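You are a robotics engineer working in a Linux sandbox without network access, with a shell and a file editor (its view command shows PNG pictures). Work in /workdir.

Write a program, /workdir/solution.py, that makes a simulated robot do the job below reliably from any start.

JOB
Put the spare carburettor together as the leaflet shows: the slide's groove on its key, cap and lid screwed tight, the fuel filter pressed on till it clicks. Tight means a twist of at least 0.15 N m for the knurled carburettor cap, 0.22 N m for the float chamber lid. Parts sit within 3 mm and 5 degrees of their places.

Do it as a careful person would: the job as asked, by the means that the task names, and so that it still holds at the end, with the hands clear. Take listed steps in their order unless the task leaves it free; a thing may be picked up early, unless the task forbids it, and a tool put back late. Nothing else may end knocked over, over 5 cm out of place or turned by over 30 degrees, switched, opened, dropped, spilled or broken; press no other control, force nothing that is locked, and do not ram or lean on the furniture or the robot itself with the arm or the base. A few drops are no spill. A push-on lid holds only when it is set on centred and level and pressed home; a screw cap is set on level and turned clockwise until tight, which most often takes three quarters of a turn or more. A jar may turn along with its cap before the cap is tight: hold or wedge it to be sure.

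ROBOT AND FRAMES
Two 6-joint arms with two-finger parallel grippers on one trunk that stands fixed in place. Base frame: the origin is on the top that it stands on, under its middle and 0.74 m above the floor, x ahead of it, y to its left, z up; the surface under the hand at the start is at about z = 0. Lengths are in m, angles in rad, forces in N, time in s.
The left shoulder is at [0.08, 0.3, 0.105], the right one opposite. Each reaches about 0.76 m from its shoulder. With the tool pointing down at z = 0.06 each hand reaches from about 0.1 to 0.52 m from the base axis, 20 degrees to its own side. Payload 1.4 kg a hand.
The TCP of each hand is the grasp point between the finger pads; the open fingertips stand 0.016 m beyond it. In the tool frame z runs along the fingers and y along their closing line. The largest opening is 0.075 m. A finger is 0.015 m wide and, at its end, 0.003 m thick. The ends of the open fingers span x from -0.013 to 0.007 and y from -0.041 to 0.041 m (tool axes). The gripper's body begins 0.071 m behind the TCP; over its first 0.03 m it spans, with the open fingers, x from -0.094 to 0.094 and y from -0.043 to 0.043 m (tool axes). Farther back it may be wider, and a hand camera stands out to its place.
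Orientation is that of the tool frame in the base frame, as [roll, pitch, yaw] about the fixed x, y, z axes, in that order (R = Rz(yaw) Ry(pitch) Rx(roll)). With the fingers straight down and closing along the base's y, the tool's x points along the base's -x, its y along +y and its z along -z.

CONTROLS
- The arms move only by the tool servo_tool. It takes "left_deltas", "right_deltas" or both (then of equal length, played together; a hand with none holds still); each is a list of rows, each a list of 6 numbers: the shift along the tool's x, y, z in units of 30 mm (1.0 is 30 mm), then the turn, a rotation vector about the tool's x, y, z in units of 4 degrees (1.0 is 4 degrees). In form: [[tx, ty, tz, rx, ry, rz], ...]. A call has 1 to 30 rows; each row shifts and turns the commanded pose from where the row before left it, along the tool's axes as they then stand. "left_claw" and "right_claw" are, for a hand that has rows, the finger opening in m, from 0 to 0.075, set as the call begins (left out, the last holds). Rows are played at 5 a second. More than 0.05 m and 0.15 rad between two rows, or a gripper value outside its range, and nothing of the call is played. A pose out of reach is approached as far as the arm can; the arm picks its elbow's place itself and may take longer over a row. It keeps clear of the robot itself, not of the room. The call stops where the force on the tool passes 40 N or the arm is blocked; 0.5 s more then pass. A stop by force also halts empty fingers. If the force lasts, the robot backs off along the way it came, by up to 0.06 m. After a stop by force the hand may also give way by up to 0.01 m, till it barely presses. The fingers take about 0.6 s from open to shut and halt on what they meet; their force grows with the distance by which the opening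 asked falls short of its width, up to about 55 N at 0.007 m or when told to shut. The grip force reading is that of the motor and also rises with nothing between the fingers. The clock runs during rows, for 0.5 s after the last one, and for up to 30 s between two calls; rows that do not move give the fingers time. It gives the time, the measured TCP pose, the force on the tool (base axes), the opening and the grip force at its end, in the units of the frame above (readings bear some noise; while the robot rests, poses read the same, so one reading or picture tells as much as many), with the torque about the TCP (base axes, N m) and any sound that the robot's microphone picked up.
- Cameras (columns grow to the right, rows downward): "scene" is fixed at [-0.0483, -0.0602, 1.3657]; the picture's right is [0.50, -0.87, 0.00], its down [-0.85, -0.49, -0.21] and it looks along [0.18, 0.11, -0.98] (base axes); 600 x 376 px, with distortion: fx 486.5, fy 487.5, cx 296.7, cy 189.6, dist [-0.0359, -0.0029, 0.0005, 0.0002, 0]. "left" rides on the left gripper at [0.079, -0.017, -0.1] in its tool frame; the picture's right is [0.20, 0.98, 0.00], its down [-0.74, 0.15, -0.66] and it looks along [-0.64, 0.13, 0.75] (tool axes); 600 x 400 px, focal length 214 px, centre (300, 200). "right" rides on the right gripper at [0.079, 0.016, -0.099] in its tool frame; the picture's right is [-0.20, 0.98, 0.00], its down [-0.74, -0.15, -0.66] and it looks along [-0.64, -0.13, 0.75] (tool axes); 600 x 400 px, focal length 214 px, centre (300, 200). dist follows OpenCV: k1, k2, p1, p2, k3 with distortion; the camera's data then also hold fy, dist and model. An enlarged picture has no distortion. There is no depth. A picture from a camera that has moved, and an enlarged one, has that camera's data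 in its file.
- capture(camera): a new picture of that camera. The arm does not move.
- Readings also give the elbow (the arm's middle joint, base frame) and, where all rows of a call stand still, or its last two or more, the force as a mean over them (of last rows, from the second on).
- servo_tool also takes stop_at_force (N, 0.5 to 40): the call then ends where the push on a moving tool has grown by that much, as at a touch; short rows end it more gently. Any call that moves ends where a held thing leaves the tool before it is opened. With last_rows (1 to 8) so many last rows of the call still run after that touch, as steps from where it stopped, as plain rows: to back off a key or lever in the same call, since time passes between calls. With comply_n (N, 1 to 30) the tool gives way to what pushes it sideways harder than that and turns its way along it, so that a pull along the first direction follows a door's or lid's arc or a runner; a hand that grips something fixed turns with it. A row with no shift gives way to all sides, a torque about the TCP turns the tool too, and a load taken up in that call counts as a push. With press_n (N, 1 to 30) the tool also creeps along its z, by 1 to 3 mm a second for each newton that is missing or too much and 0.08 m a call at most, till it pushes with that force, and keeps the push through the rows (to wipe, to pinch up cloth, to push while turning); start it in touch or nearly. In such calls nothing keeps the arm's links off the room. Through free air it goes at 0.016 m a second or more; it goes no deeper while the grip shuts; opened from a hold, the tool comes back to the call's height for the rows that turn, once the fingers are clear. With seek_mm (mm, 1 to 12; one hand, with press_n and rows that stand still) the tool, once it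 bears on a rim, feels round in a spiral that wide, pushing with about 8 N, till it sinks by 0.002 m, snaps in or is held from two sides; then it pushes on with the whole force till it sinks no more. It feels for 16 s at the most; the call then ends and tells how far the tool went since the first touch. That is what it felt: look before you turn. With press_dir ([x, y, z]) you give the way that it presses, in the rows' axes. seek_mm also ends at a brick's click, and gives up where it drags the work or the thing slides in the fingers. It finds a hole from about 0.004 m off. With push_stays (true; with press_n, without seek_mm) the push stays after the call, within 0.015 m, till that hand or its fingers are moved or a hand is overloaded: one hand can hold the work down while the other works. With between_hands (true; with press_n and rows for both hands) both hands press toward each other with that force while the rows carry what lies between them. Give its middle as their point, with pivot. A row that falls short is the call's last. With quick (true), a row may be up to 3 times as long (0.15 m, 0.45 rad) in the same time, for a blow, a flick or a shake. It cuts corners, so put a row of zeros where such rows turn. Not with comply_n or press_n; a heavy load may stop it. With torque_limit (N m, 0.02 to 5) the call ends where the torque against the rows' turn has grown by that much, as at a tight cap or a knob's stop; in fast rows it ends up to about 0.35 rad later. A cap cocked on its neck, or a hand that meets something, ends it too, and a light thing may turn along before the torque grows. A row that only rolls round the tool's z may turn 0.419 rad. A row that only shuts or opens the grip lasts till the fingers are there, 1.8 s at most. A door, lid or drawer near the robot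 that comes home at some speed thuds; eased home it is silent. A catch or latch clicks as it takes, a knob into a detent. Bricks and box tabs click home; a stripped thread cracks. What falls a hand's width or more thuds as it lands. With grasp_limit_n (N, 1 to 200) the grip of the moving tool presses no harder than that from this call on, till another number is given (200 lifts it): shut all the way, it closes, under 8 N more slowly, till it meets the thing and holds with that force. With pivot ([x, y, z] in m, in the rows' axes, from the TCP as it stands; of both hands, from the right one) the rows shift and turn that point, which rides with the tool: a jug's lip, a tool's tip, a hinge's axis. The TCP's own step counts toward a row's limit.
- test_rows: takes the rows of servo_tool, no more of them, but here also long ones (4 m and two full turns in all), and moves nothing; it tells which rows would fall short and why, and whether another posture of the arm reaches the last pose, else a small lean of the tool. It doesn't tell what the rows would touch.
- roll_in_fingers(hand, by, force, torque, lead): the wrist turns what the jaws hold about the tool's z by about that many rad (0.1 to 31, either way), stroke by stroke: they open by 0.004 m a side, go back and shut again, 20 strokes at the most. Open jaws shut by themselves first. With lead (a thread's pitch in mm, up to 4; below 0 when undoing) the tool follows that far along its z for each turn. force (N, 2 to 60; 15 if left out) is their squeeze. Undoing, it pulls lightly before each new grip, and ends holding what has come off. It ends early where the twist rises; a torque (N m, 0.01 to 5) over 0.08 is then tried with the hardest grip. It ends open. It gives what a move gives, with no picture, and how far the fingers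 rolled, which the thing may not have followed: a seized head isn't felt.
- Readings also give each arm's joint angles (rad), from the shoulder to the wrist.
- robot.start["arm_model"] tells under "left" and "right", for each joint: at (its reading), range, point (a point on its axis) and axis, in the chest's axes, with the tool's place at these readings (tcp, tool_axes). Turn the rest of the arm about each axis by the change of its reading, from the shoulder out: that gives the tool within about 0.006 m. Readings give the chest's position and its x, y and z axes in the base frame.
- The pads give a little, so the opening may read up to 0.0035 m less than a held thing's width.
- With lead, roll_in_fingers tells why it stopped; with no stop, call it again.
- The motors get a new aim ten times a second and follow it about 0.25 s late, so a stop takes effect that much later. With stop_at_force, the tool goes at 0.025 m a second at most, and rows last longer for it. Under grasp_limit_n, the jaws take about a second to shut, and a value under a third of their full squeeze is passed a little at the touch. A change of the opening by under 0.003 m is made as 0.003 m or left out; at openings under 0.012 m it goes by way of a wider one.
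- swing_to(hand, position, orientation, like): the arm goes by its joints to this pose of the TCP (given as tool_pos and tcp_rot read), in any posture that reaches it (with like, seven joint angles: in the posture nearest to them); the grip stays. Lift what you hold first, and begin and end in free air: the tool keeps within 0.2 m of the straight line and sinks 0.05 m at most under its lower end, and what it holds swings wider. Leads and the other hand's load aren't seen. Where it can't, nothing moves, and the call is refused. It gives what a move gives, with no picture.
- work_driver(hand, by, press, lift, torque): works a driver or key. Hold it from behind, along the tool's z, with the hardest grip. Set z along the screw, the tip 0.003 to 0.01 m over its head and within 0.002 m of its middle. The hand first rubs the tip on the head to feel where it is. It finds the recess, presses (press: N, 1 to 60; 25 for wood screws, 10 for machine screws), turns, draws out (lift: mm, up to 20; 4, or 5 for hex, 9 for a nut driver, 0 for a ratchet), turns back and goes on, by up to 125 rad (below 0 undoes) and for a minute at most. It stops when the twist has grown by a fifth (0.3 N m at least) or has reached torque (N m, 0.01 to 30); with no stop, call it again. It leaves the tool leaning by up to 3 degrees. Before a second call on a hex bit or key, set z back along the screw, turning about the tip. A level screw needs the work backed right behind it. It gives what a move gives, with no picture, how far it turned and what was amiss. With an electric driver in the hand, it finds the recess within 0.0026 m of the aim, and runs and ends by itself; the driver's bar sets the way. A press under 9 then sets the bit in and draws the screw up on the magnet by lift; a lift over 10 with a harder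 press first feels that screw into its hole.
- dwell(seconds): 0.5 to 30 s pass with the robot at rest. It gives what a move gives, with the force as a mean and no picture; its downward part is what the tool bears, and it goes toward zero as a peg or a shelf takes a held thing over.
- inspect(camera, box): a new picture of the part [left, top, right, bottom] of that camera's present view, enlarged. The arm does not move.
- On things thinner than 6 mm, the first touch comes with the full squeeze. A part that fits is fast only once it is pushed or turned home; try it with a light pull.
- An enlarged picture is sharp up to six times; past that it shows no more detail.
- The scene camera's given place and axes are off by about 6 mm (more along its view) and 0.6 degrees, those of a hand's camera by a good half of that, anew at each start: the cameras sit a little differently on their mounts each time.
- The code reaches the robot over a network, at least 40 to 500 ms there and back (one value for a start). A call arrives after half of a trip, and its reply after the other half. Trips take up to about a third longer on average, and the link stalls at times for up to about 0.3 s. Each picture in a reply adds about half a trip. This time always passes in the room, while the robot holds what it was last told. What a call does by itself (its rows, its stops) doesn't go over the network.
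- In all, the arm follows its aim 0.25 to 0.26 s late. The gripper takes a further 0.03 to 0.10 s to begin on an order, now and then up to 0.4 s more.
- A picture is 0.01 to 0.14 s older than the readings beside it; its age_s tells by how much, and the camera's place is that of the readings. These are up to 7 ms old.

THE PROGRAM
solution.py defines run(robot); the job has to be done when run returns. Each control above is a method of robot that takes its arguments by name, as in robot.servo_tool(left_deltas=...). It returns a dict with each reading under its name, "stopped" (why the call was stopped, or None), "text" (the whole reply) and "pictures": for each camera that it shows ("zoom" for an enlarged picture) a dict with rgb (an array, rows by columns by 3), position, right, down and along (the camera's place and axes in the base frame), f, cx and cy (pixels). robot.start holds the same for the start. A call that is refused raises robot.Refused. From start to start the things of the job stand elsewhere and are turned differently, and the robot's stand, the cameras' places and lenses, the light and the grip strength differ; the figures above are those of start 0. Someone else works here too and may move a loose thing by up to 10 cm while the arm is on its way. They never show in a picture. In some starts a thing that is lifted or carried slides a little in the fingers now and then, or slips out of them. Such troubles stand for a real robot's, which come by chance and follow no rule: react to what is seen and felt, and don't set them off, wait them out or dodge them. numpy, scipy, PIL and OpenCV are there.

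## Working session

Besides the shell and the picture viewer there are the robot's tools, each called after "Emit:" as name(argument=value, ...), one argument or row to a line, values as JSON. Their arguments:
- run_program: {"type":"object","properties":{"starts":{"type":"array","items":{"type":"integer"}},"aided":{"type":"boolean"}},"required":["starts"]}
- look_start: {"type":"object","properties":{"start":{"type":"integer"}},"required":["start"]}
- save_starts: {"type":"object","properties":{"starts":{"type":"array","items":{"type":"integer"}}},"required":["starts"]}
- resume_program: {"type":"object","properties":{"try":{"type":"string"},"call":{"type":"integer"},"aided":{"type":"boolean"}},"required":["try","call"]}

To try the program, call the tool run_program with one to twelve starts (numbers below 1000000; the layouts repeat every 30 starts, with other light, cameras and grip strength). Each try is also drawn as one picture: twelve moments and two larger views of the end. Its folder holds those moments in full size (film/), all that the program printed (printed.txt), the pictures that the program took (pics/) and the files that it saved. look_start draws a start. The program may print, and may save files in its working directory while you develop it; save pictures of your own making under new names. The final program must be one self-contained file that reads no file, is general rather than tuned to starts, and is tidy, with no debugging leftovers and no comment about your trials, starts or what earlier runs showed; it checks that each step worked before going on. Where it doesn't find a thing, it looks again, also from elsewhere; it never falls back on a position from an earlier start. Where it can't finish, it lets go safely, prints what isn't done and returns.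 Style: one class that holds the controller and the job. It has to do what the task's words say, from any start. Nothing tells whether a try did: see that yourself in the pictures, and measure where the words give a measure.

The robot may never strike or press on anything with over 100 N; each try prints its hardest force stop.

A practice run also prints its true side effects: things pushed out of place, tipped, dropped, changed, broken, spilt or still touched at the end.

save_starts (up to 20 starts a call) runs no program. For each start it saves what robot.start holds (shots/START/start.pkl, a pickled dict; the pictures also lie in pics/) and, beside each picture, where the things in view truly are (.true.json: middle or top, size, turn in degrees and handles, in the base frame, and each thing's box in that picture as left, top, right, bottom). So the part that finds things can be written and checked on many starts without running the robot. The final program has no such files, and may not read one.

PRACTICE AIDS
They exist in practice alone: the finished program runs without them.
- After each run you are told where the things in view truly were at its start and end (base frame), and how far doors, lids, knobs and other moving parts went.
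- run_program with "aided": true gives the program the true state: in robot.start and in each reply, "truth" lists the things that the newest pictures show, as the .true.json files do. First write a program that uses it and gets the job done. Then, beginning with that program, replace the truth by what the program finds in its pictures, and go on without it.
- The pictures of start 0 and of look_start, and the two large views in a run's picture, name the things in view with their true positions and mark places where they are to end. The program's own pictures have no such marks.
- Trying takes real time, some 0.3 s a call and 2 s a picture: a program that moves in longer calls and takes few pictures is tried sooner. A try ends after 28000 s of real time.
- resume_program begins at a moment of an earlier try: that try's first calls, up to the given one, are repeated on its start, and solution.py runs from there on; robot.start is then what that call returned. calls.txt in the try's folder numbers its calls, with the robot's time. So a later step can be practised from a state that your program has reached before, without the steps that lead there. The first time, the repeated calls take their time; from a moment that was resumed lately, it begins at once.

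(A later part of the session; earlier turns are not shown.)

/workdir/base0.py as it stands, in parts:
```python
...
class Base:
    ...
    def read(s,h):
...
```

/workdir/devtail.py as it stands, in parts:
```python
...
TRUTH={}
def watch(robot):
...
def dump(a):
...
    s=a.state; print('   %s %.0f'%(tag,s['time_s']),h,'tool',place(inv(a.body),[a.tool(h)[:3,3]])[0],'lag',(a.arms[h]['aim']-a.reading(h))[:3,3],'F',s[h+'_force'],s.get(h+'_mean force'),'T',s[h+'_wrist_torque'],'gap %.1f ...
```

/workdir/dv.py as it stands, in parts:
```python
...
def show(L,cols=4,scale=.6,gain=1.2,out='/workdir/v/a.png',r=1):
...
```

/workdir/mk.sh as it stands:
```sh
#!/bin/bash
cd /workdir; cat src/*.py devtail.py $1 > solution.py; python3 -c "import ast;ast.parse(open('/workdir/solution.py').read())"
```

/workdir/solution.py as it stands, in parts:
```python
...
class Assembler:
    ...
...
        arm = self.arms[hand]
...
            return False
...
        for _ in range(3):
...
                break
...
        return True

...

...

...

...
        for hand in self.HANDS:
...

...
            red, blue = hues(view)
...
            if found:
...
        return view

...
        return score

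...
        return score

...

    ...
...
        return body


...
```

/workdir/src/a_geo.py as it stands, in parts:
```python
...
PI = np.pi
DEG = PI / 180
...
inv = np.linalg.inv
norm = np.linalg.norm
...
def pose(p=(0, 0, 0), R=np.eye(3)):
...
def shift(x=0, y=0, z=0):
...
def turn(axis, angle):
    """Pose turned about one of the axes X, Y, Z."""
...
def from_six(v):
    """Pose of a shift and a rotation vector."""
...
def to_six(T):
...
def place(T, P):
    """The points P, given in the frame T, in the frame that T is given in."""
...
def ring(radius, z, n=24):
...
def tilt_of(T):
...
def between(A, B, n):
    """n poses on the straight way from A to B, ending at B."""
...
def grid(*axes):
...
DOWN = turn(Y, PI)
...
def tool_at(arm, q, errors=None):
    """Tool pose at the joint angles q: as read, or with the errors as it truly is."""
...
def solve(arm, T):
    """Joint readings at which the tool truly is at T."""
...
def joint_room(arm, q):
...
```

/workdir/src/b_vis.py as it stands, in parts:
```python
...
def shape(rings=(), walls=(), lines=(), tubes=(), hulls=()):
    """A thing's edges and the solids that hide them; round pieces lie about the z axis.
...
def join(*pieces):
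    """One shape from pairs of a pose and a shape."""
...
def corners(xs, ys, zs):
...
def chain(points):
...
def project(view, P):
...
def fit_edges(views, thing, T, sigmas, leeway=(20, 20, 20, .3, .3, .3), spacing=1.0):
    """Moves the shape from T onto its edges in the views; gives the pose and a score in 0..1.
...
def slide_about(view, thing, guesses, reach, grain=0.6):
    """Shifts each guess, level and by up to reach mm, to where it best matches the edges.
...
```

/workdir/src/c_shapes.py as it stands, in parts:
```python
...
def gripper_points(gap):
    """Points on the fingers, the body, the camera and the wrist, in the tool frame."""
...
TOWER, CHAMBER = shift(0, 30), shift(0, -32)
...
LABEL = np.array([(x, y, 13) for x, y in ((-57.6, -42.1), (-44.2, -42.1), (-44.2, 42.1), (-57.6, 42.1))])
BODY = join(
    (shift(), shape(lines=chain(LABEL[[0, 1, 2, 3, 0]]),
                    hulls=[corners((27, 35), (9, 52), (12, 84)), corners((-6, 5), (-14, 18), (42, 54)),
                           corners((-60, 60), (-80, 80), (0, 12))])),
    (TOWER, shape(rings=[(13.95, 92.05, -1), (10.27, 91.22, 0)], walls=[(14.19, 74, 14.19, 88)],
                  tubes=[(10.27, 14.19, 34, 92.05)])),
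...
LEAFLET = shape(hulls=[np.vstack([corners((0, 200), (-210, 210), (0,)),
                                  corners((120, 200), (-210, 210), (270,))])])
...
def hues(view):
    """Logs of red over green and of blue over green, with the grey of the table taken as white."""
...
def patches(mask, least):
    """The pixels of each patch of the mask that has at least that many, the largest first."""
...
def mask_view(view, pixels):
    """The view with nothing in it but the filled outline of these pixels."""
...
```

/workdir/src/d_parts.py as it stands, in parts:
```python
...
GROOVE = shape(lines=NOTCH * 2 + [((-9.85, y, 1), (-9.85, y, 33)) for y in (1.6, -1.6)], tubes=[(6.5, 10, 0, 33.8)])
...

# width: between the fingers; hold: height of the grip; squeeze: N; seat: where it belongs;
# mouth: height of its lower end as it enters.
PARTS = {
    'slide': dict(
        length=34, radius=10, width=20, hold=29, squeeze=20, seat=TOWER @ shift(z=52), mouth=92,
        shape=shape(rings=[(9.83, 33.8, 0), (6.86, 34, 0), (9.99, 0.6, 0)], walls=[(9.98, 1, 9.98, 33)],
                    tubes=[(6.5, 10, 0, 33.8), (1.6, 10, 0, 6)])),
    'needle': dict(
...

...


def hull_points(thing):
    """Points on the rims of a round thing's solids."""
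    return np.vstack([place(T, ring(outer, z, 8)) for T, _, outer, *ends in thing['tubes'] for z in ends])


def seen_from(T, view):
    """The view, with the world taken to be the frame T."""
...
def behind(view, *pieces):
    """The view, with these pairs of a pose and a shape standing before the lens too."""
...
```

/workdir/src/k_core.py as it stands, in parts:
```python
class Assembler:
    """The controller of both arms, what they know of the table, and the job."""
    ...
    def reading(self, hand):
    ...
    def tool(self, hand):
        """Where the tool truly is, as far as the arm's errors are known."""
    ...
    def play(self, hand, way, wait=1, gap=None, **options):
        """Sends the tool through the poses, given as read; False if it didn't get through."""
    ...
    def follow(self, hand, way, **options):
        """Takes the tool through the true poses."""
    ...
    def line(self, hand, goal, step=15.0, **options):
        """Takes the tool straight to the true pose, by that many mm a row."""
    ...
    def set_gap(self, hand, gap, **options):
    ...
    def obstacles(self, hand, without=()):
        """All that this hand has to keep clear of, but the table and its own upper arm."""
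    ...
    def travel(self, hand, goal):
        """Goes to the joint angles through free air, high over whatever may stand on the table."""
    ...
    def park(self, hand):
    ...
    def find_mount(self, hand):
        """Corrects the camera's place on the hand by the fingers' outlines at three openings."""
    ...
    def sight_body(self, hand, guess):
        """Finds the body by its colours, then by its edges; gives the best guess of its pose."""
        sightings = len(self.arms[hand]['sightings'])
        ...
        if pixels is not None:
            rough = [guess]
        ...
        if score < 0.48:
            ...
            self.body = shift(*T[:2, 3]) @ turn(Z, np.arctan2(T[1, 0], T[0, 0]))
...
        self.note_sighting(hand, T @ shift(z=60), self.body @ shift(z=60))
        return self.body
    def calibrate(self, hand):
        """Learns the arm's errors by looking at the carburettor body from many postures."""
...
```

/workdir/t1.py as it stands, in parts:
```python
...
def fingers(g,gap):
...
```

View /workdir/v/a.png

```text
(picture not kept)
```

```bash
cd /workdir && ls src && python3 - <<'E'
s=open('src/d_parts.py').read()
i=s.index('BLOCK = '); j=s.index('# width: between')
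s=s[:i]+'''BLOCK = shape(lines=[place(turn(Z, k * PI / 2), [(9.88, -7.4, 33.5), (9.88, 7.4, 33.5)]) for k in range(4)],
              hulls=[corners((-10, 10), (-10, 10), (-2, 33.7))])
BOARD = shape(lines=chain(corners((-95, 95), (-100, 100), (8,))[[0, 1, 3, 2, 0]]),
              hulls=[corners((-95, 95), (-100, 100), (-5, 9))])
PEG = shape(tubes=[(0, 3.5, 0, 21)])
NEEDLE_STAND, WASHER_STAND = shift(40, -45, 11), shift(-45, -45, 17)
BOARDS = {'left': join((shift(), BOARD), (NEEDLE_STAND, dict(BLOCK, lines=[])), (shift(-45, 45), PEG)),
          'right': join((shift(), BOARD), (shift(45, -45), PEG),
                        (WASHER_STAND, shape(hulls=[corners((-32, 32), (y - 3, y + 3), (-9, 0)) for y in (11, -11)])))}
WALLS = shape(hulls=[corners((-600, 900), (-900, -575), (0, 900)), corners((450, 900), (-900, 900), (0, 900)),
                     corners((-600, 900), (570, 900), (0, 900))])

'''+s[j:]
open('src/d_parts.py','w').write(s)
s=open('src/k_core.py').read()
s=s.replace("""            self.things['body'] = (self.body, BODY)
""","""            self.things.update(body=(self.body, BODY), walls=(self.body, WALLS))
""")
open('src/k_core.py','w').write(s)
E
cat > src/m_handle.py <<'E'

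    # -------------------------------------------------------------- handling

    def settle(self, hand, goal, within=0.3, **options):
        """Goes straight to the true pose and makes up for what the soft joints leave over."""
        arm = self.arms[hand]
        if not self.line(hand, goal, wait=2, **options):
            return False
        want = arm['aim']
        for _ in range(3):
            miss = to_six(inv(self.reading(hand)) @ want)
            if norm(miss[:3]) < within or norm(miss[:3]) > 6:
                break
            self.play(hand, arm['aim'] @ from_six(miss), wait=2)
        self.debug('settle', None, None, None, to_six(inv(self.reading(hand)) @ want) * [1, 1, 1, 57, 57, 57], to_six(inv(want) @ arm['aim']) * [1, 1, 1, 57, 57, 57])
        return True

    def grasp_of(self, name, yaw, lean, depth):
        """The tool's pose in the part's frame; depth is where the grip lies along the fingers."""
        return shift(z=PARTS[name]['hold']) @ turn(Z, yaw) @ turn(Y, lean) @ DOWN @ shift(2, 0, -depth)

    def pick_room(self, hand, name, tools, gap):
        """For each of these grasps, how well it can be reached and left; below 0 it cannot."""
        arm, solid = self.arms[hand], self.obstacles(hand, (name,))
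        merit = np.full(len(tools), 1.0)
        for before, after, gaps, least in ((shift(), shift(), (gap, PARTS[name]['width']), 1.2),
                                           (shift(), shift(z=-BACK), (gap,), 3),
                                           (shift(z=LIFT), shift(), (gap,), 3)):
            some = np.flatnonzero(merit > 0)
            q = solve(arm, before @ tools[some] @ after)
            merit[some] = np.minimum(merit[some], (joint_room(arm, q) - 0.05) / 0.3)
            q, some = q[merit[some] > 0], some[merit[some] > 0]
            points = np.vstack([gripper_points(g) for g in gaps])
            room = self.room(hand, q, points, solid) - least
            merit[some] = np.minimum(merit[some], np.minimum(room, 0.5 + room / 8))
        return merit

    def put_room(self, hand, name, tools, rise, without=()):
        """For each of these tool poses of letting go, how well it can be reached and left."""
        arm, solid = self.arms[hand], self.obstacles(hand, (name, *without))
        points = gripper_points(PARTS[name]['width'] + 10)
        merit = np.full(len(tools), 1.0)
        for height, least in ((rise, 3), (0, 0.8)):
            some = np.flatnonzero(merit > 0)
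            q = solve(arm, shift(z=height) @ tools[some])
            merit[some] = np.minimum(merit[some], (joint_room(arm, q) - 0.05) / 0.3)
            q, some = q[merit[some] > 0], some[merit[some] > 0]
            merit[some] = np.minimum(merit[some], self.room(hand, q, points, solid) - least)
        return merit

    def plan_move(self, name, goal, rise, keyed):
        """The best hand, grasp, opening and final part pose for taking the part to the goal."""
        T = self.things[name][0]
        yaws, leans, depths = np.arange(0, 360, 10) * DEG, np.arange(-70, 71, 5) * DEG, np.array([11, 13, 14.5])
        yaw, lean, depth = grid(yaws, leans, depths)
        grasps = self.grasp_of(name, yaw, lean, depth)
        upright = -(T @ grasps)[:, 2, 2] > np.cos(50 * DEG)
        level = np.abs((T @ grasps)[:, 2, 1]) < max(0.1, np.sin(tilt_of(T)) * (tilt_of(T) < 1))
        best = (-np.inf, None)
        for hand in self.HANDS:
            puts = np.full(len(grasps), -1.0)
            some = np.isin(lean, lean[upright & level])
            puts[some] = self.put_room(hand, name, goal @ grasps[some], rise)
            puts = (np.where(puts > 0, puts, -np.inf)).reshape(len(yaws), -1)
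            ends = np.broadcast_to(np.arange(len(yaws))[:, None] if keyed else puts.argmax(0), puts.shape).ravel()
            puts = np.broadcast_to(puts if keyed else puts.max(0), puts.shape).ravel()
            for margin in (16, 8):
                some = np.flatnonzero(upright & level & (puts > 0))
                gap = min(75, PARTS[name]['width'] + margin)
                picks = self.pick_room(hand, name, T @ grasps[some], gap)
                merit = (np.where(picks > 0, picks, -np.inf) + puts[some] - np.abs(lean[some]) * 2
                         - depth[some] / 10 + margin / 40)
                if merit.max(initial=-np.inf) > best[0]:
                    k = some[merit.argmax()]
                    best = (merit.max(), (hand, grasps[k], gap, goal @ turn(Z, yaws[ends[k]] - yaw[k])))
                    note = (hand, np.degrees([yaw[k], lean[k], yaws[ends[k]]]), depth[k], gap, picks[merit.argmax()], puts[k])
        self.debug('plan', None, None, None, name, *(note if best[1] else ()))
        return best[1]

    def part_view(self, hand, name, T, margin):
        """An enlarged picture of the part, made ready for fitting its edges."""
        part = PARTS[name]
        view = self.view(hand, place(T, hull_points(part['shape'])), margin)
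        if name == 'spring':
            red, blue = hues(view)
            middle = project(view, place(T, [(0, 0, 13)]))[0]
            found = [p for p in patches(blue - red > 0.35, 30) if norm(p.mean(0) - middle) < view['f'] / 8]
            if found:
                view = mask_view(view, np.vstack(found))
        return view

    def measure_lying(self, hand, name):
        """Measures where the part lies from close by; gives the score of the fit."""
        T, thing = self.things[name]
        view = self.part_view(hand, name, T, 14)
        if name == 'needle':
            thing = join((shift(), thing), (shift(), BLOCK))
        loose = 0.02 if tilt_of(T) < 0.05 else 0.08
        fits = [fit_edges([view], thing, start, (1.2, 1, .7, .5, .4, .3), (4, 4, 1, loose, loose, .3), 0.6)
                for start in slide_about(view, thing, T[None], 10)]
        T, score = max(fits, key=lambda fit: fit[1], default=(T, 0.0))
        if name == 'slide' and tilt_of(T) < 0.3:
            T = slide_about(view, GROOVE, T @ turn(Z, np.arange(0, 360, 3) * DEG), 0.25, 0.2)[0]
            thing = join((shift(), thing), (shift(), GROOVE))
            T, score = fit_edges([view], thing, T, (.4, .3, .25), (4, 4, 1, loose, loose, .3), 0.6)
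        self.debug('lying ' + name, view, thing, T, score, to_six(inv(self.things[name][0]) @ T) * [1, 1, 1, 57, 57, 57])
        self.things[name] = (T, PARTS[name]['shape'])
        return score

    def measure_held(self, hand, name):
        """Measures how the part sits in the fingers; gives the score of the fit."""
        load, thing = self.arms[hand]['load'], PARTS[name]['shape']
        view = self.part_view(hand, name, self.tool(hand) @ load['grip'], 8)
        if name == 'slide':
            thing = join((shift(), thing), (shift(), GROOVE))
        grip, score = fit_edges([seen_from(self.tool(hand), view)], thing, load['grip'], (1.5, 1.2, 1, .7, .5, .4, .3, .3),
                                (1, .5, 1, .02, .08, .05), 0.6)
        self.debug('held ' + name, view, thing, self.tool(hand) @ grip, score, to_six(grip @ inv(load['grip']))[3:] * 57, (grip - load['grip'])[:3, 3], grip[:3, 3])
        load['grip'] = grip
        return score

    def measure_body(self, hand):
        """The body's pose as this hand sees it from where it is."""
        load = self.arms[hand]['load']
        view = self.view(hand, place(self.body, np.vstack([LABEL, place(CHAMBER, ring(26, 70)), place(TOWER, ring(18, 92))])), 5)
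        if load is not None:
            view = behind(view, (self.tool(hand) @ load['grip'], PARTS[load['name']]['shape']))
        T, score = fit_edges([view], BODY, self.body, (2, 1.5, 1, 1, .6, .5, .4), (2, 2, 2, .01, .01, .01))
        self.debug('body', view, BODY, T, score, to_six(inv(self.body @ shift(z=80)) @ T @ shift(z=80)) * [1, 1, 1, 57, 57, 57])
        return T if score > 0.4 else self.body

    def pick(self, hand, name, grasp, gap):
        part = PARTS[name]
        self.set_gap(hand, gap, grasp_limit_n=200)
        self.travel(hand, solve(self.arms[hand], self.things[name][0] @ grasp @ shift(z=-BACK)))
        self.measure_lying(hand, name)
        self.settle(hand, self.things[name][0] @ grasp @ shift(z=-14))
        self.measure_lying(hand, name)
        T = self.things[name][0]
        self.settle(hand, T @ grasp)
        grip = inv(self.tool(hand)) @ T
        self.play(hand, [], wait=8, gap=0, grasp_limit_n=part['squeeze'])
        self.debug('grip', None, None, None, self.gap(hand), self.state[hand + '_finger_force'])
        self.arms[hand]['load'] = dict(name=name, grip=grip, points=hull_points(part['shape']))
        del self.things[name]
        self.line(hand, shift(z=LIFT) @ self.tool(hand), 6, wait=2)
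        self.debug('grip', None, None, None, self.gap(hand), self.state[hand + '_finger_force'])
        self.measure_held(hand, name)

    def align(self, hand, name, goal, heights):
        """Brings the held part over the goal, given in the body's frame; gives the body's pose."""
        load = self.arms[hand]['load']
        self.travel(hand, solve(self.arms[hand], self.body @ shift(z=heights[0]) @ goal @ inv(load['grip'])))
        for height in heights[1:]:
            body = self.measure_body(hand)
            self.measure_held(hand, name)
            self.settle(hand, body @ shift(z=height) @ goal @ inv(load['grip']), step=5)
        return body
E
python3 - <<'E'
s=open('/workdir/src/d_parts.py').read()
if 'BACK' not in s:
    s=s.replace("def hull_points","BACK, LIFT = 40, 45\n\n\ndef hull_points")
    open('/workdir/src/d_parts.py','w').write(s)
E
cat >> devtail.py <<'E'
SHORT=dict(slide='throttle slide',needle='jet needle',spring='slide spring',cap='knurled carburettor cap',float='brass float',washer='red fibre washer',lid='float chamber lid',filter='fuel filter')
def restore(a,path):
    D=pickle.load(open(path,'rb')); a.body=D['body']; a.things=D['things']; a.__dict__.update(D['extra'])
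    a.arms=D['arms']
    for h in a.arms: a.arms[h]['aim']=a.reading(h)
def true_pose(a,n):
    t=TRUTH[n]; c=np.array(TRUTH['spare carburettor']['centre'])*[1000,1000,0]
    return a.body@pose(np.array(t['centre'])*1000-c)@turn(Z,(t['yaw']+90)*DEG),t
def from_truth(a):
    flat=lambda T:shift(z=-T[2,3])@T
    a.things['leaflet']=(flat(true_pose(a,'carburettor leaflet')[0])@shift(-100),LEAFLET)
    for h,n in(('left','slide parts board'),('right','float parts board')): a.things[h+' board']=(flat(true_pose(a,n)[0]),BOARDS[h])
    for k,n in SHORT.items():
        if n in TRUTH:
            T,t=true_pose(a,n)
            if t['tilt']>80: T=T@turn(Z,-PI/2)@turn(Y,PI/2)
            a.things[k]=(T@shift(z=-PARTS[k]['length']/2),PARTS[k]['shape'])
    if 'needle' not in a.things: a.things['needle']=(a.things['left board'][0]@NEEDLE_STAND,PARTS['needle']['shape'])
def tell(a,k):
    t=TRUTH.get(SHORT[k]); c=np.array(TRUTH['spare carburettor']['centre'])*[1000,1000,0]
    if t: print('   TRUE',k,np.array(t['centre'])*1000-c,'yaw',t['yaw'],'tilt',t['tilt'],t['foot_top_z'],{x:t[x] for x in t if x not in('name','centre','size','yaw','tilt','foot_top_z','box')})
def state(a,h,tag=''):
    s=a.state; print('   %s %.0f'%(tag,s['time_s']),h,'tool',place(inv(a.body),[a.tool(h)[:3,3]])[0],'lag',(a.arms[h]['aim']-a.reading(h))[:3,3],'F',s[h+'_force'],s.get(h+'_mean force'),'T',s[h+'_wrist_torque'],'gap %.1f'%a.gap(h),s[h+'_finger_force'],[l for l in s['text'].split('\n') if 'sound' in l or 'heard' in l])
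E
cat > x4.py <<'E'
def run(robot):
    a=Assembler(watch(robot)); import io,contextlib
    try:
        with contextlib.redirect_stdout(io.StringIO()):
            for h in a.HANDS: a.park(h)
            for h in a.HANDS: a.find_mount(h); a.calibrate(h); a.park(h)
        a.robot.capture(camera='scene')
        from_truth(a); print(list(a.things))
    finally: dump(a)
E
./mk.sh x4.py
```

```text
a_geo.py
b_vis.py
c_shapes.py
d_parts.py
k_core.py
```

Emit:
run_program(
  starts=[4,5],
  aided=true,
)

```text
start 4: the program ran to its end; ended at 161 s after 61 calls; force stops 0; side effects: none; picture: runs/014_start4/film.png
truly, at the start (base frame, m): spare carburettor middle [0.285, 0.077, 0.046], turned -90.0 degrees; throttle slide middle [0.411, 0.209, 0.017], turned 27.0 degrees; jet needle middle [0.385, 0.297, 0.033], turned -90.0 degrees; slide spring middle [0.223, 0.287, 0.013], turned -99.0 degrees; brass float middle [0.266, -0.058, 0.018], turned -120.0 degrees; red fibre washer middle [0.273, -0.251, 0.018], turned -84.0 degrees; knurled carburettor cap middle [0.468, 0.38, 0.013], turned 13.0 degrees; float chamber lid middle [0.486, -0.221, 0.013], turned 141.0 degrees; fuel filter middle [0.305, -0.326, 0.01], turned 47.0 degrees; slide parts board middle [0.345, 0.342, 0.023], turned -90.0 degrees; float parts board middle [0.313, -0.202, 0.01], turned -84.0 degrees; carburettor leaflet middle [0.609, 0.089, 0.133], turned -95.0 degrees
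truly, at the end (base frame, m): spare carburettor middle [0.285, 0.077, 0.046], turned -90.0 degrees; throttle slide middle [0.411, 0.209, 0.017], turned 27.0 degrees; jet needle middle [0.385, 0.297, 0.033], turned -90.0 degrees; slide spring middle [0.223, 0.287, 0.013], turned -99.0 degrees; brass float middle [0.266, -0.058, 0.018], turned -120.0 degrees; red fibre washer middle [0.273, -0.251, 0.018], turned -84.0 degrees; knurled carburettor cap middle [0.468, 0.38, 0.013], turned 13.0 degrees; float chamber lid middle [0.486, -0.221, 0.013], turned 141.0 degrees; fuel filter middle [0.305, -0.326, 0.01], turned 47.0 degrees; slide parts board middle [0.345, 0.342, 0.023], turned -90.0 degrees; float parts board middle [0.313, -0.202, 0.01], turned -84.0 degrees; carburettor leaflet middle [0.609, 0.089, 0.133], turned -95.0 degrees
['leaflet', 'body', 'walls', 'left board', 'right board', 'slide', 'needle', 'spring', 'cap', 'float', 'washer', 'lid', 'filter']

start 5: the program ran to its end; ended at 171 s after 65 calls; force stops 0; side effects: none; picture: runs/014_start5/film.png
truly, at the start (base frame, m): spare carburettor middle [0.235, -0.023, 0.046], turned -90.0 degrees; throttle slide middle [0.436, 0.229, 0.017], turned -179.0 degrees; slide spring middle [0.278, 0.133, 0.013], turned -108.0 degrees; brass float middle [0.362, -0.291, 0.027], turned -7.0 degrees; red fibre washer middle [0.25, -0.333, 0.018], turned -90.0 degrees; knurled carburettor cap middle [0.21, 0.222, 0.022], turned 114.0 degrees; float chamber lid middle [0.155, -0.4, 0.013], turned -92.0 degrees; fuel filter middle [0.35, -0.149, 0.01], turned -64.0 degrees; float parts board middle [0.295, -0.288, 0.01], turned -90.0 degrees; slide parts board middle [0.261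, 0.291, 0.023], turned -80.0 degrees; carburettor leaflet middle [0.576, -0.042, 0.133], turned -89.0 degrees
truly, at the end (base frame, m): spare carburettor middle [0.235, -0.023, 0.046], turned -90.0 degrees; throttle slide middle [0.436, 0.229, 0.017], turned -179.0 degrees; slide spring middle [0.278, 0.133, 0.013], turned -108.0 degrees; brass float middle [0.362, -0.291, 0.027], turned -7.0 degrees; red fibre washer middle [0.25, -0.333, 0.018], turned -90.0 degrees; knurled carburettor cap middle [0.21, 0.222, 0.022], turned 114.0 degrees; float chamber lid middle [0.155, -0.4, 0.013], turned -92.0 degrees; fuel filter middle [0.35, -0.149, 0.01], turned -64.0 degrees; slide parts board middle [0.261, 0.291, 0.023], turned -80.0 degrees; float parts board middle [0.295, -0.288, 0.01], turned -90.0 degrees; carburettor leaflet middle [0.576, -0.042, 0.133], turned -89.0 degrees
['leaflet', 'body', 'walls', 'left board', 'right board', 'slide', 'needle', 'spring', 'cap', 'float', 'washer', 'lid', 'filter']
```

```bash
cd /workdir && cat > off.py <<'E'
# offline Assembler from a saved log
from dv import *
exec(compile(''.join(open(f).read() for f in sorted(glob.glob('/workdir/src/[i-z]_*.py'))),'k','exec'))
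exec(open('/workdir/devtail.py').read())
class Fake:
    def __init__(s,n): s.start=pickle.load(open(f'/workdir/shots/{n}/start.pkl','rb'))
def offline(run,s):
    a=Assembler(Fake(s)); p=f'/workdir/runs/{run:03d}_start{s}/log.pkl'; restore(a,p); TRUTH.clear(); TRUTH.update(pickle.load(open(p,'rb'))['truth'])
    a.state=dict(a.state)
    for h,sg in a.HANDS.items():
        arm=a.arms[h]; T=tool_at(arm,solve(arm,shift(*arm['links'][0,:2])@turn(Z,0.3*sg)@shift(250,0,200)@turn(Y,-0.3)@DOWN))
        a.state[h+'_tool_pos']=T[:3,3]/1000; a.state[h+'_tcp_rot']=Rotation.from_matrix(T[:3,:3]).as_euler('xyz')
    return a
E
cat > t15.py <<'E'
from off import *
REL=dict(slide=(TOWER@shift(z=70),30,True),needle=(TOWER@shift(z=57),42,False),spring=(TOWER@shift(z=76),24,False),cap=(TOWER@shift(z=88),18,False),
 float=(CHAMBER@shift(z=46),32,False),washer=(CHAMBER@shift(z=67),14,False),lid=(CHAMBER@shift(z=66),18,False),filter=(CHAMBER@shift(z=80),20,False))
for run,s in((14,4),(14,5)):
    a=offline(run,s); print(s,a.body[:2,3])
    for n,(g,rise,keyed) in REL.items():
        t=time.time(); a.plan_move(n,a.body@g,rise,keyed); print('      %.1fs'%(time.time()-t))
E
python3 t15.py; tail -3 runs/014_start4/calls.txt
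```

```text
4 [286.83  49.52]
    0 plan slide left [320.  -5. 320.] 11.00 36 1.00 0.78
      0.9s
    0 plan needle left [100. -10. 320.] 14.50 23.40 0.74 0.91
      0.6s
    0 plan spring left [ 30.  -5. 320.] 13.00 27.60 1.00 0.85
      1.0s
    0 plan cap left [290.   0. 210.] 11.00 51 0.66 0.77
      1.4s
    0 plan float left [  0. -10.   0.] 11.00 25.60 1.00 1.00
      2.9s
    0 plan washer right [340.   0. 310.] 11.00 66.80 0.85 0.58
      1.9s
    0 plan lid right [240.   0. 170.] 13.00 67 0.75 0.47
      1.7s
    0 plan filter
      0.3s
5 [224.16  -8.77]
    0 plan slide left [190.  15. 190.] 11.00 36 1.00 0.50
      0.9s
    0 plan needle left [ 50. -10. 300.] 14.50 23.40 0.74 0.42
      0.6s
    0 plan spring left [ 50.   0. 190.] 11.00 27.60 1.00 0.15
      1.2s
    0 plan cap left [210.   0.  60.] 13.00 51 0.91 0.31
      2.0s
    0 plan float right [  0.   0. 310.] 11.00 25.60 1.00 0.84
      1.8s
    0 plan washer right [350.   0.   0.] 11.00 66.80 0.85 1.00
      1.7s
    0 plan lid right [10.  0.  0.] 13.00 59 0.66 1.00
      1.6s
    0 plan filter right [180.  55. 290.] 11.00 36 0.58 1.00
      0.3s
59 159.8 s servo_tool
60 161.0 s servo_tool
61 161.1 s capture
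```

```bash
cd /workdir && cat > x5.py <<'E'
def run(robot):
    a=Assembler(watch(robot)) if 'arm_model' in robot.start else None
    print(list(robot.start), list(robot.start['pictures']))
E
cat >> devtail.py <<'E'
def resumed(robot,run,s):
    st=pickle.load(open(f'/workdir/shots/{s}/start.pkl','rb')); w=watch(robot); now=w.start; w.start=st
    a=Assembler(w); a.state=now; p=f'/workdir/runs/{run:03d}_start{s}/log.pkl'; restore(a,p)
    for k,v in pickle.load(open(p,'rb'))['truth'].items(): TRUTH.setdefault(k,v)
    return a
E
cat > x5.py <<'E'
def run(robot):
    a=resumed(robot,14,4)
    try:
        h,grasp,gap,goal=a.plan_move('slide',a.body@TOWER@shift(z=70),30,True); goal=inv(a.body)@goal
        a.pick(h,'slide',grasp,gap); tell(a,'slide')
        body=a.align(h,'slide',goal,(32,25,24,24)); tell(a,'slide')
        grip=a.arms[h]['load']['grip']
        for z in (20,16,12,8,4,0):
            a.follow(h,between(a.tool(h),body@shift(z=z)@goal@inv(grip),2),wait=2); state(a,h,'z%d'%z)
        a.measure_held(h,'slide'); tell(a,'slide')
        a.set_gap(h,30); a.arms[h]['load']=None
        a.line(h,shift(z=30)@a.tool(h)); a.debug('after',a.view(h,place(a.body@TOWER,ring(20,90)),5)); tell(a,'slide')
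    finally: dump(a)
E
./mk.sh x5.py
```

```text
(no output)
```

Emit:
resume_program(
  try="014_start4",
  call=61,
  aided=true,
)

```text
start 4: the program ran to its end; ended at 221 s after 44 calls; force stops 0; side effects: none; picture: runs/015_start4/film.png
truly, at the start (base frame, m): spare carburettor middle [0.285, 0.077, 0.046], turned -90.0 degrees; throttle slide middle [0.411, 0.209, 0.017], turned 27.0 degrees; jet needle middle [0.385, 0.297, 0.033], turned -90.0 degrees; slide spring middle [0.223, 0.287, 0.013], turned -99.0 degrees; brass float middle [0.266, -0.058, 0.018], turned -120.0 degrees; red fibre washer middle [0.273, -0.251, 0.018], turned -84.0 degrees; knurled carburettor cap middle [0.468, 0.38, 0.013], turned 13.0 degrees; float chamber lid middle [0.486, -0.221, 0.013], turned 141.0 degrees; fuel filter middle [0.305, -0.326, 0.01], turned 47.0 degrees; slide parts board middle [0.345, 0.342, 0.023], turned -90.0 degrees; float parts board middle [0.313, -0.202, 0.01], turned -84.0 degrees; carburettor leaflet middle [0.609, 0.089, 0.133], turned -95.0 degrees
truly, at the end (base frame, m): spare carburettor middle [0.285, 0.077, 0.046], turned -90.0 degrees; throttle slide middle [0.285, 0.107, 0.067], turned -90.0 degrees; jet needle middle [0.385, 0.297, 0.033], turned -90.0 degrees; slide spring middle [0.223, 0.287, 0.013], turned -99.0 degrees; brass float middle [0.266, -0.058, 0.018], turned -120.0 degrees; red fibre washer middle [0.273, -0.251, 0.018], turned -84.0 degrees; knurled carburettor cap middle [0.468, 0.38, 0.013], turned 13.0 degrees; float chamber lid middle [0.486, -0.221, 0.013], turned 141.0 degrees; fuel filter middle [0.305, -0.326, 0.01], turned 47.0 degrees; float parts board middle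 [0.313, -0.202, 0.01], turned -84.0 degrees; slide parts board middle [0.345, 0.342, 0.023], turned -90.0 degrees; carburettor leaflet middle [0.609, 0.089, 0.133], turned -95.0 degrees
  161 plan slide left [320.  -5. 320.] 11.00 36 1.00 0.78
  169 lying slide 0.73 [ 1.61  0.28  0.14  0.17  0.66 -0.09]
  175 settle [-0.68 -0.49 -0.8   0.07 -0.26 -0.19] [ 1.34  2.14 -0.62 -0.07  0.4   0.1 ]
  175 lying slide 0.69 [ 0.95 -0.48  0.7  -0.04 -0.04  0.1 ]
  180 settle [ 0.49  0.14 -0.2  -0.08 -0.14 -0.01] [-0.12 -0.41 -0.02  0.09 -0.15  0.64]
  184 grip 19.10 16.90
  186 grip 19.10 16.40
  186 held slide 0.75 [-0.43 -0.36  0.09] [-0.06  0.12  0.23] [ 0.81  0.34 39.94]
   TRUE slide [126. 132.  61.] yaw 26.0 tilt 1 [0.043, 0.078] {}
  192 body 0.70 [-0.57  0.33  0.01 -0.01 -0.14 -0.05]
  192 held slide 0.76 [ 0.05  0.11 -0.02] [ 0.12 -0.03 -0.08] [ 0.93  0.31 39.86]
  198 settle [-0.07  0.07 -0.23 -0.05  0.13 -0.18] [-1.47 -0.48  0.11  0.04 -0.05 -0.04]
  198 body 0.69 [-0.79  0.06  0.27 -0.   -0.09  0.01]
  198 held slide 0.78 [ 0.03  0.13 -0.02] [ 0.03 -0.    0.04] [ 0.96  0.31 39.9 ]
  204 settle [-0.04 -0.89  0.36 -0.12  0.11  0.06] [ 0.28  0.43 -0.54  0.15 -0.3   0.23]
  204 body 0.69 [ 0.25  1.18  0.35 -0.06 -0.11  0.24]
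  204 held slide 0.77 [ 0.   -0.    0.03] [-0.01 -0.    0.01] [ 0.95  0.3  39.91]
  209 settle [-0.66  0.46 -0.43  0.28 -0.05 -0.1 ] [-0.6   0.09  0.32 -0.21  0.07 -0.01]
   TRUE slide [  0.  31. 110.] yaw -90.0 tilt 0 [0.093, 0.128] {}
   z20 211 left tool [ -2.55  32.82 130.32] lag [ 0.77 -0.08 -0.27] F [2.1, -2.3, 0.3] [2.81, -3.32, 1.36] T [0.02, 0.07, 0.06] gap 19.1 16.2 []
   z16 212 left tool [ -2.26  32.68 126.82] lag [ 0.49  0.05 -0.77] F [-0.2, 0.1, -0.1] [0.26, -0.58, 0.81] T [0.01, 0.01, 0.03] gap 19.1 15.7 []
   z12 214 left tool [ -2.47  32.94 122.32] lag [ 0.71 -0.21 -0.27] F [0.6, -0.6, 0.7] [0.84, -1.21, 1.01] T [0.03, 0.02, 0.01] gap 19.1 16.4 []
   z8 215 left tool [ -2.39  33.   118.22] lag [ 0.62 -0.28 -0.17] F [0.7, -0.7, 1.0] [0.7, -0.88, 0.77] T [0.04, -0.02, 0.01] gap 19.1 15.7 []
   z4 216 left tool [ -2.49  32.77 114.92] lag [ 0.74 -0.05 -0.87] F [1.1, -0.7, 0.6] [0.69, -0.62, 0.65] T [-0.03, 0.01, 0.01] gap 19.1 15.8 []
   z0 218 left tool [ -2.49  32.73 111.22] lag [ 0.76 -0.01 -1.17] F [-0.7, -0.9, 0.3] [0.15, -0.44, 0.76] T [0.04, 0.03, 0.01] gap 19.1 16.6 []
  218 held slide 0.46 [ 0.09 -0.07 -0.24] [-0.07 -0.03  0.01] [ 0.88  0.28 39.92]
   TRUE slide [ 0. 30. 88.] yaw -90.0 tilt 1 [0.071, 0.106] {}
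  221 after
   TRUE slide [ 0. 30. 67.] yaw -90.0 tilt 0 [0.05, 0.084] {}
```

```bash
cd /workdir && cat > sh.py <<'E'
from dv import *
n=int(sys.argv[1]); s=None if len(sys.argv)<3 or sys.argv[2]=='-' else int(sys.argv[2]); L=load(n,s)['log']
sel=sys.argv[3] if len(sys.argv)>3 else ':'
if sel[0] in '-:0123456789[': L=eval('L[%s]'%sel) if ':' in sel else [L[i] for i in eval(sel+',')]
else: L=[e for e in L if any(k in e['tag'] for k in sel.split(','))]
if len(sys.argv)>4: L=eval('L[%s]'%sys.argv[4])
cols=min(len(L),4 if len(L)>6 else 3); show(L,cols=cols,scale=.62 if cols==4 else .8,r=.8); print(len(L))
E
python3 sh.py 15 4 '[0,1,2,3,4,7,8,10]'
```

```text
Traceback (most recent call last):
  File "/workdir/sh.py", line 4, in <module>
    if sel[0] in '-:0123456789[': L=eval('L[%s]'%sel) if ':' in sel else [L[i] for i in eval(sel+',')]
                                                                          ~^^^
TypeError: list indices must be integers or slices, not list
```

View /workdir/v/a.png

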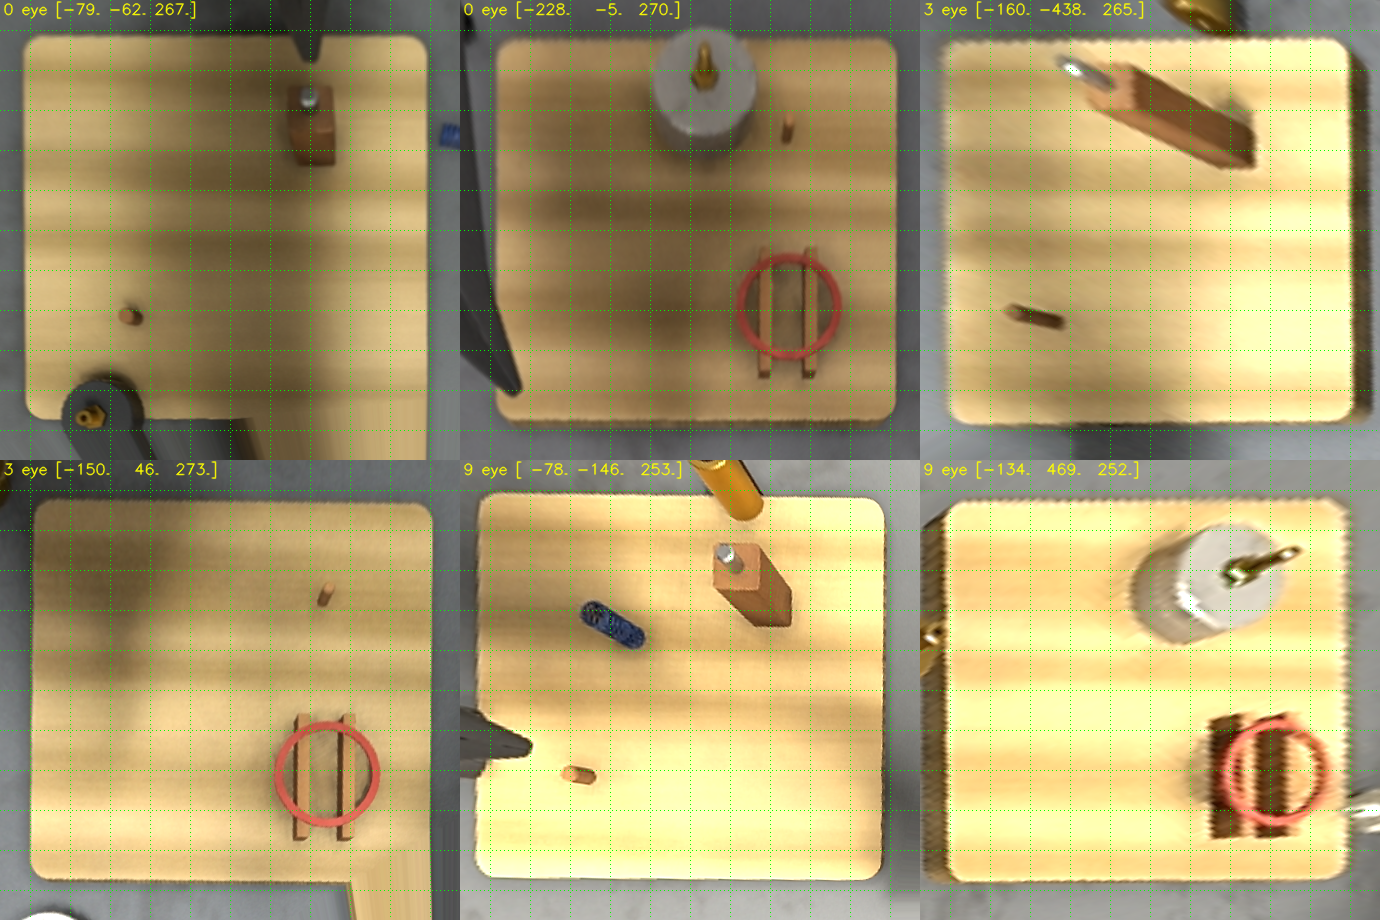

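```bash
cd /workdir && python3 sh.py 15 4 '0,1,2,3,4,7,9,10'
```

```text
8
```

View /workdir/v/a.png

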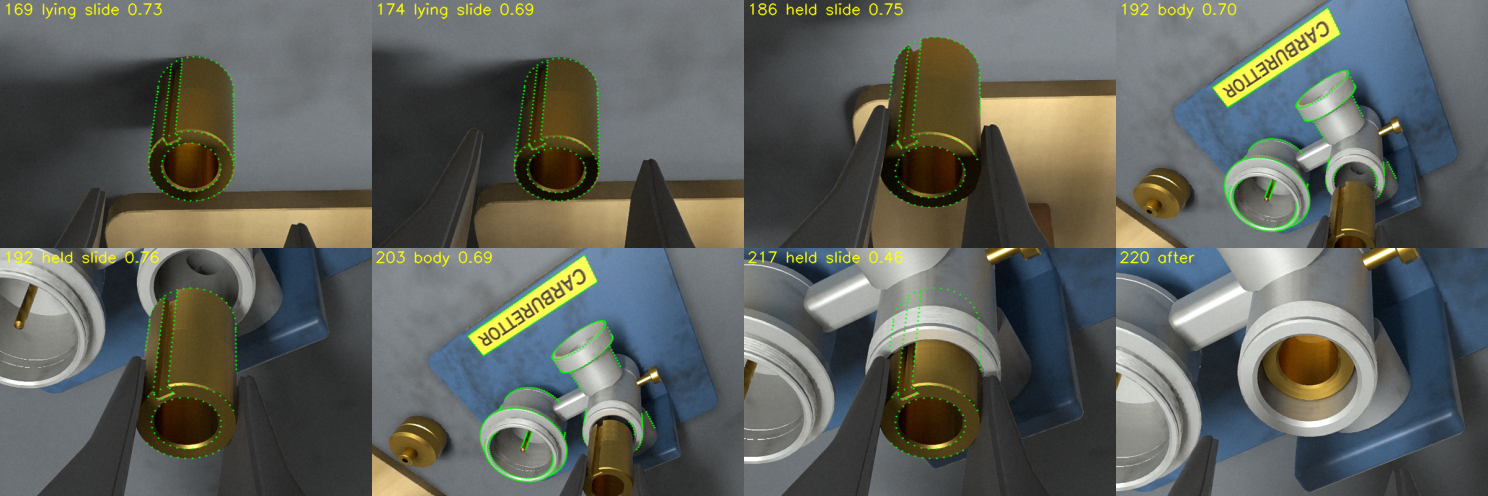

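```bash
cd /workdir && tail -1 runs/015_start4/calls.txt && cat >> devtail.py <<'E'
def drop_in(a,n,g,rise,heights,downs,keyed=False,release=True):
    h,grasp,gap,goal=a.plan_move(n,a.body@g,rise,keyed); goal=inv(a.body)@goal
    a.pick(h,n,grasp,gap); tell(a,n)
    body=a.align(h,n,goal,heights); tell(a,n)
    grip=a.arms[h]['load']['grip']
    for z in downs:
        a.follow(h,between(a.tool(h),body@shift(z=z)@goal@inv(grip),3),wait=2); state(a,h,'z%d'%z)
    a.measure_held(h,n); tell(a,n)
    if release:
        a.set_gap(h,PARTS[n]['width']+10); a.arms[h]['load']=None
        a.line(h,shift(z=25)@a.tool(h)); a.debug('after',a.view(h,place(a.body@g@shift(z=-g[2,3]),ring(22,90 if g[1,3]>0 else 70)),8)); tell(a,n)
    return h,body,goal
E
cat > x5.py <<'E'
def run(robot):
    a=resumed(robot,15,4)
    try:
        drop_in(a,'needle',TOWER@shift(z=58),42,(42,36,36),(24,12,6,0))
        drop_in(a,'spring',TOWER@shift(z=76),26,(26,20,19),(12,6,0))
        drop_in(a,'cap',TOWER@shift(z=86),20,(20,14,12),(8,6,4,2,0,-2,-4),release=False)
    finally: dump(a)
E
./mk.sh x5.py
```

```text
105 221.1 s inspect
```

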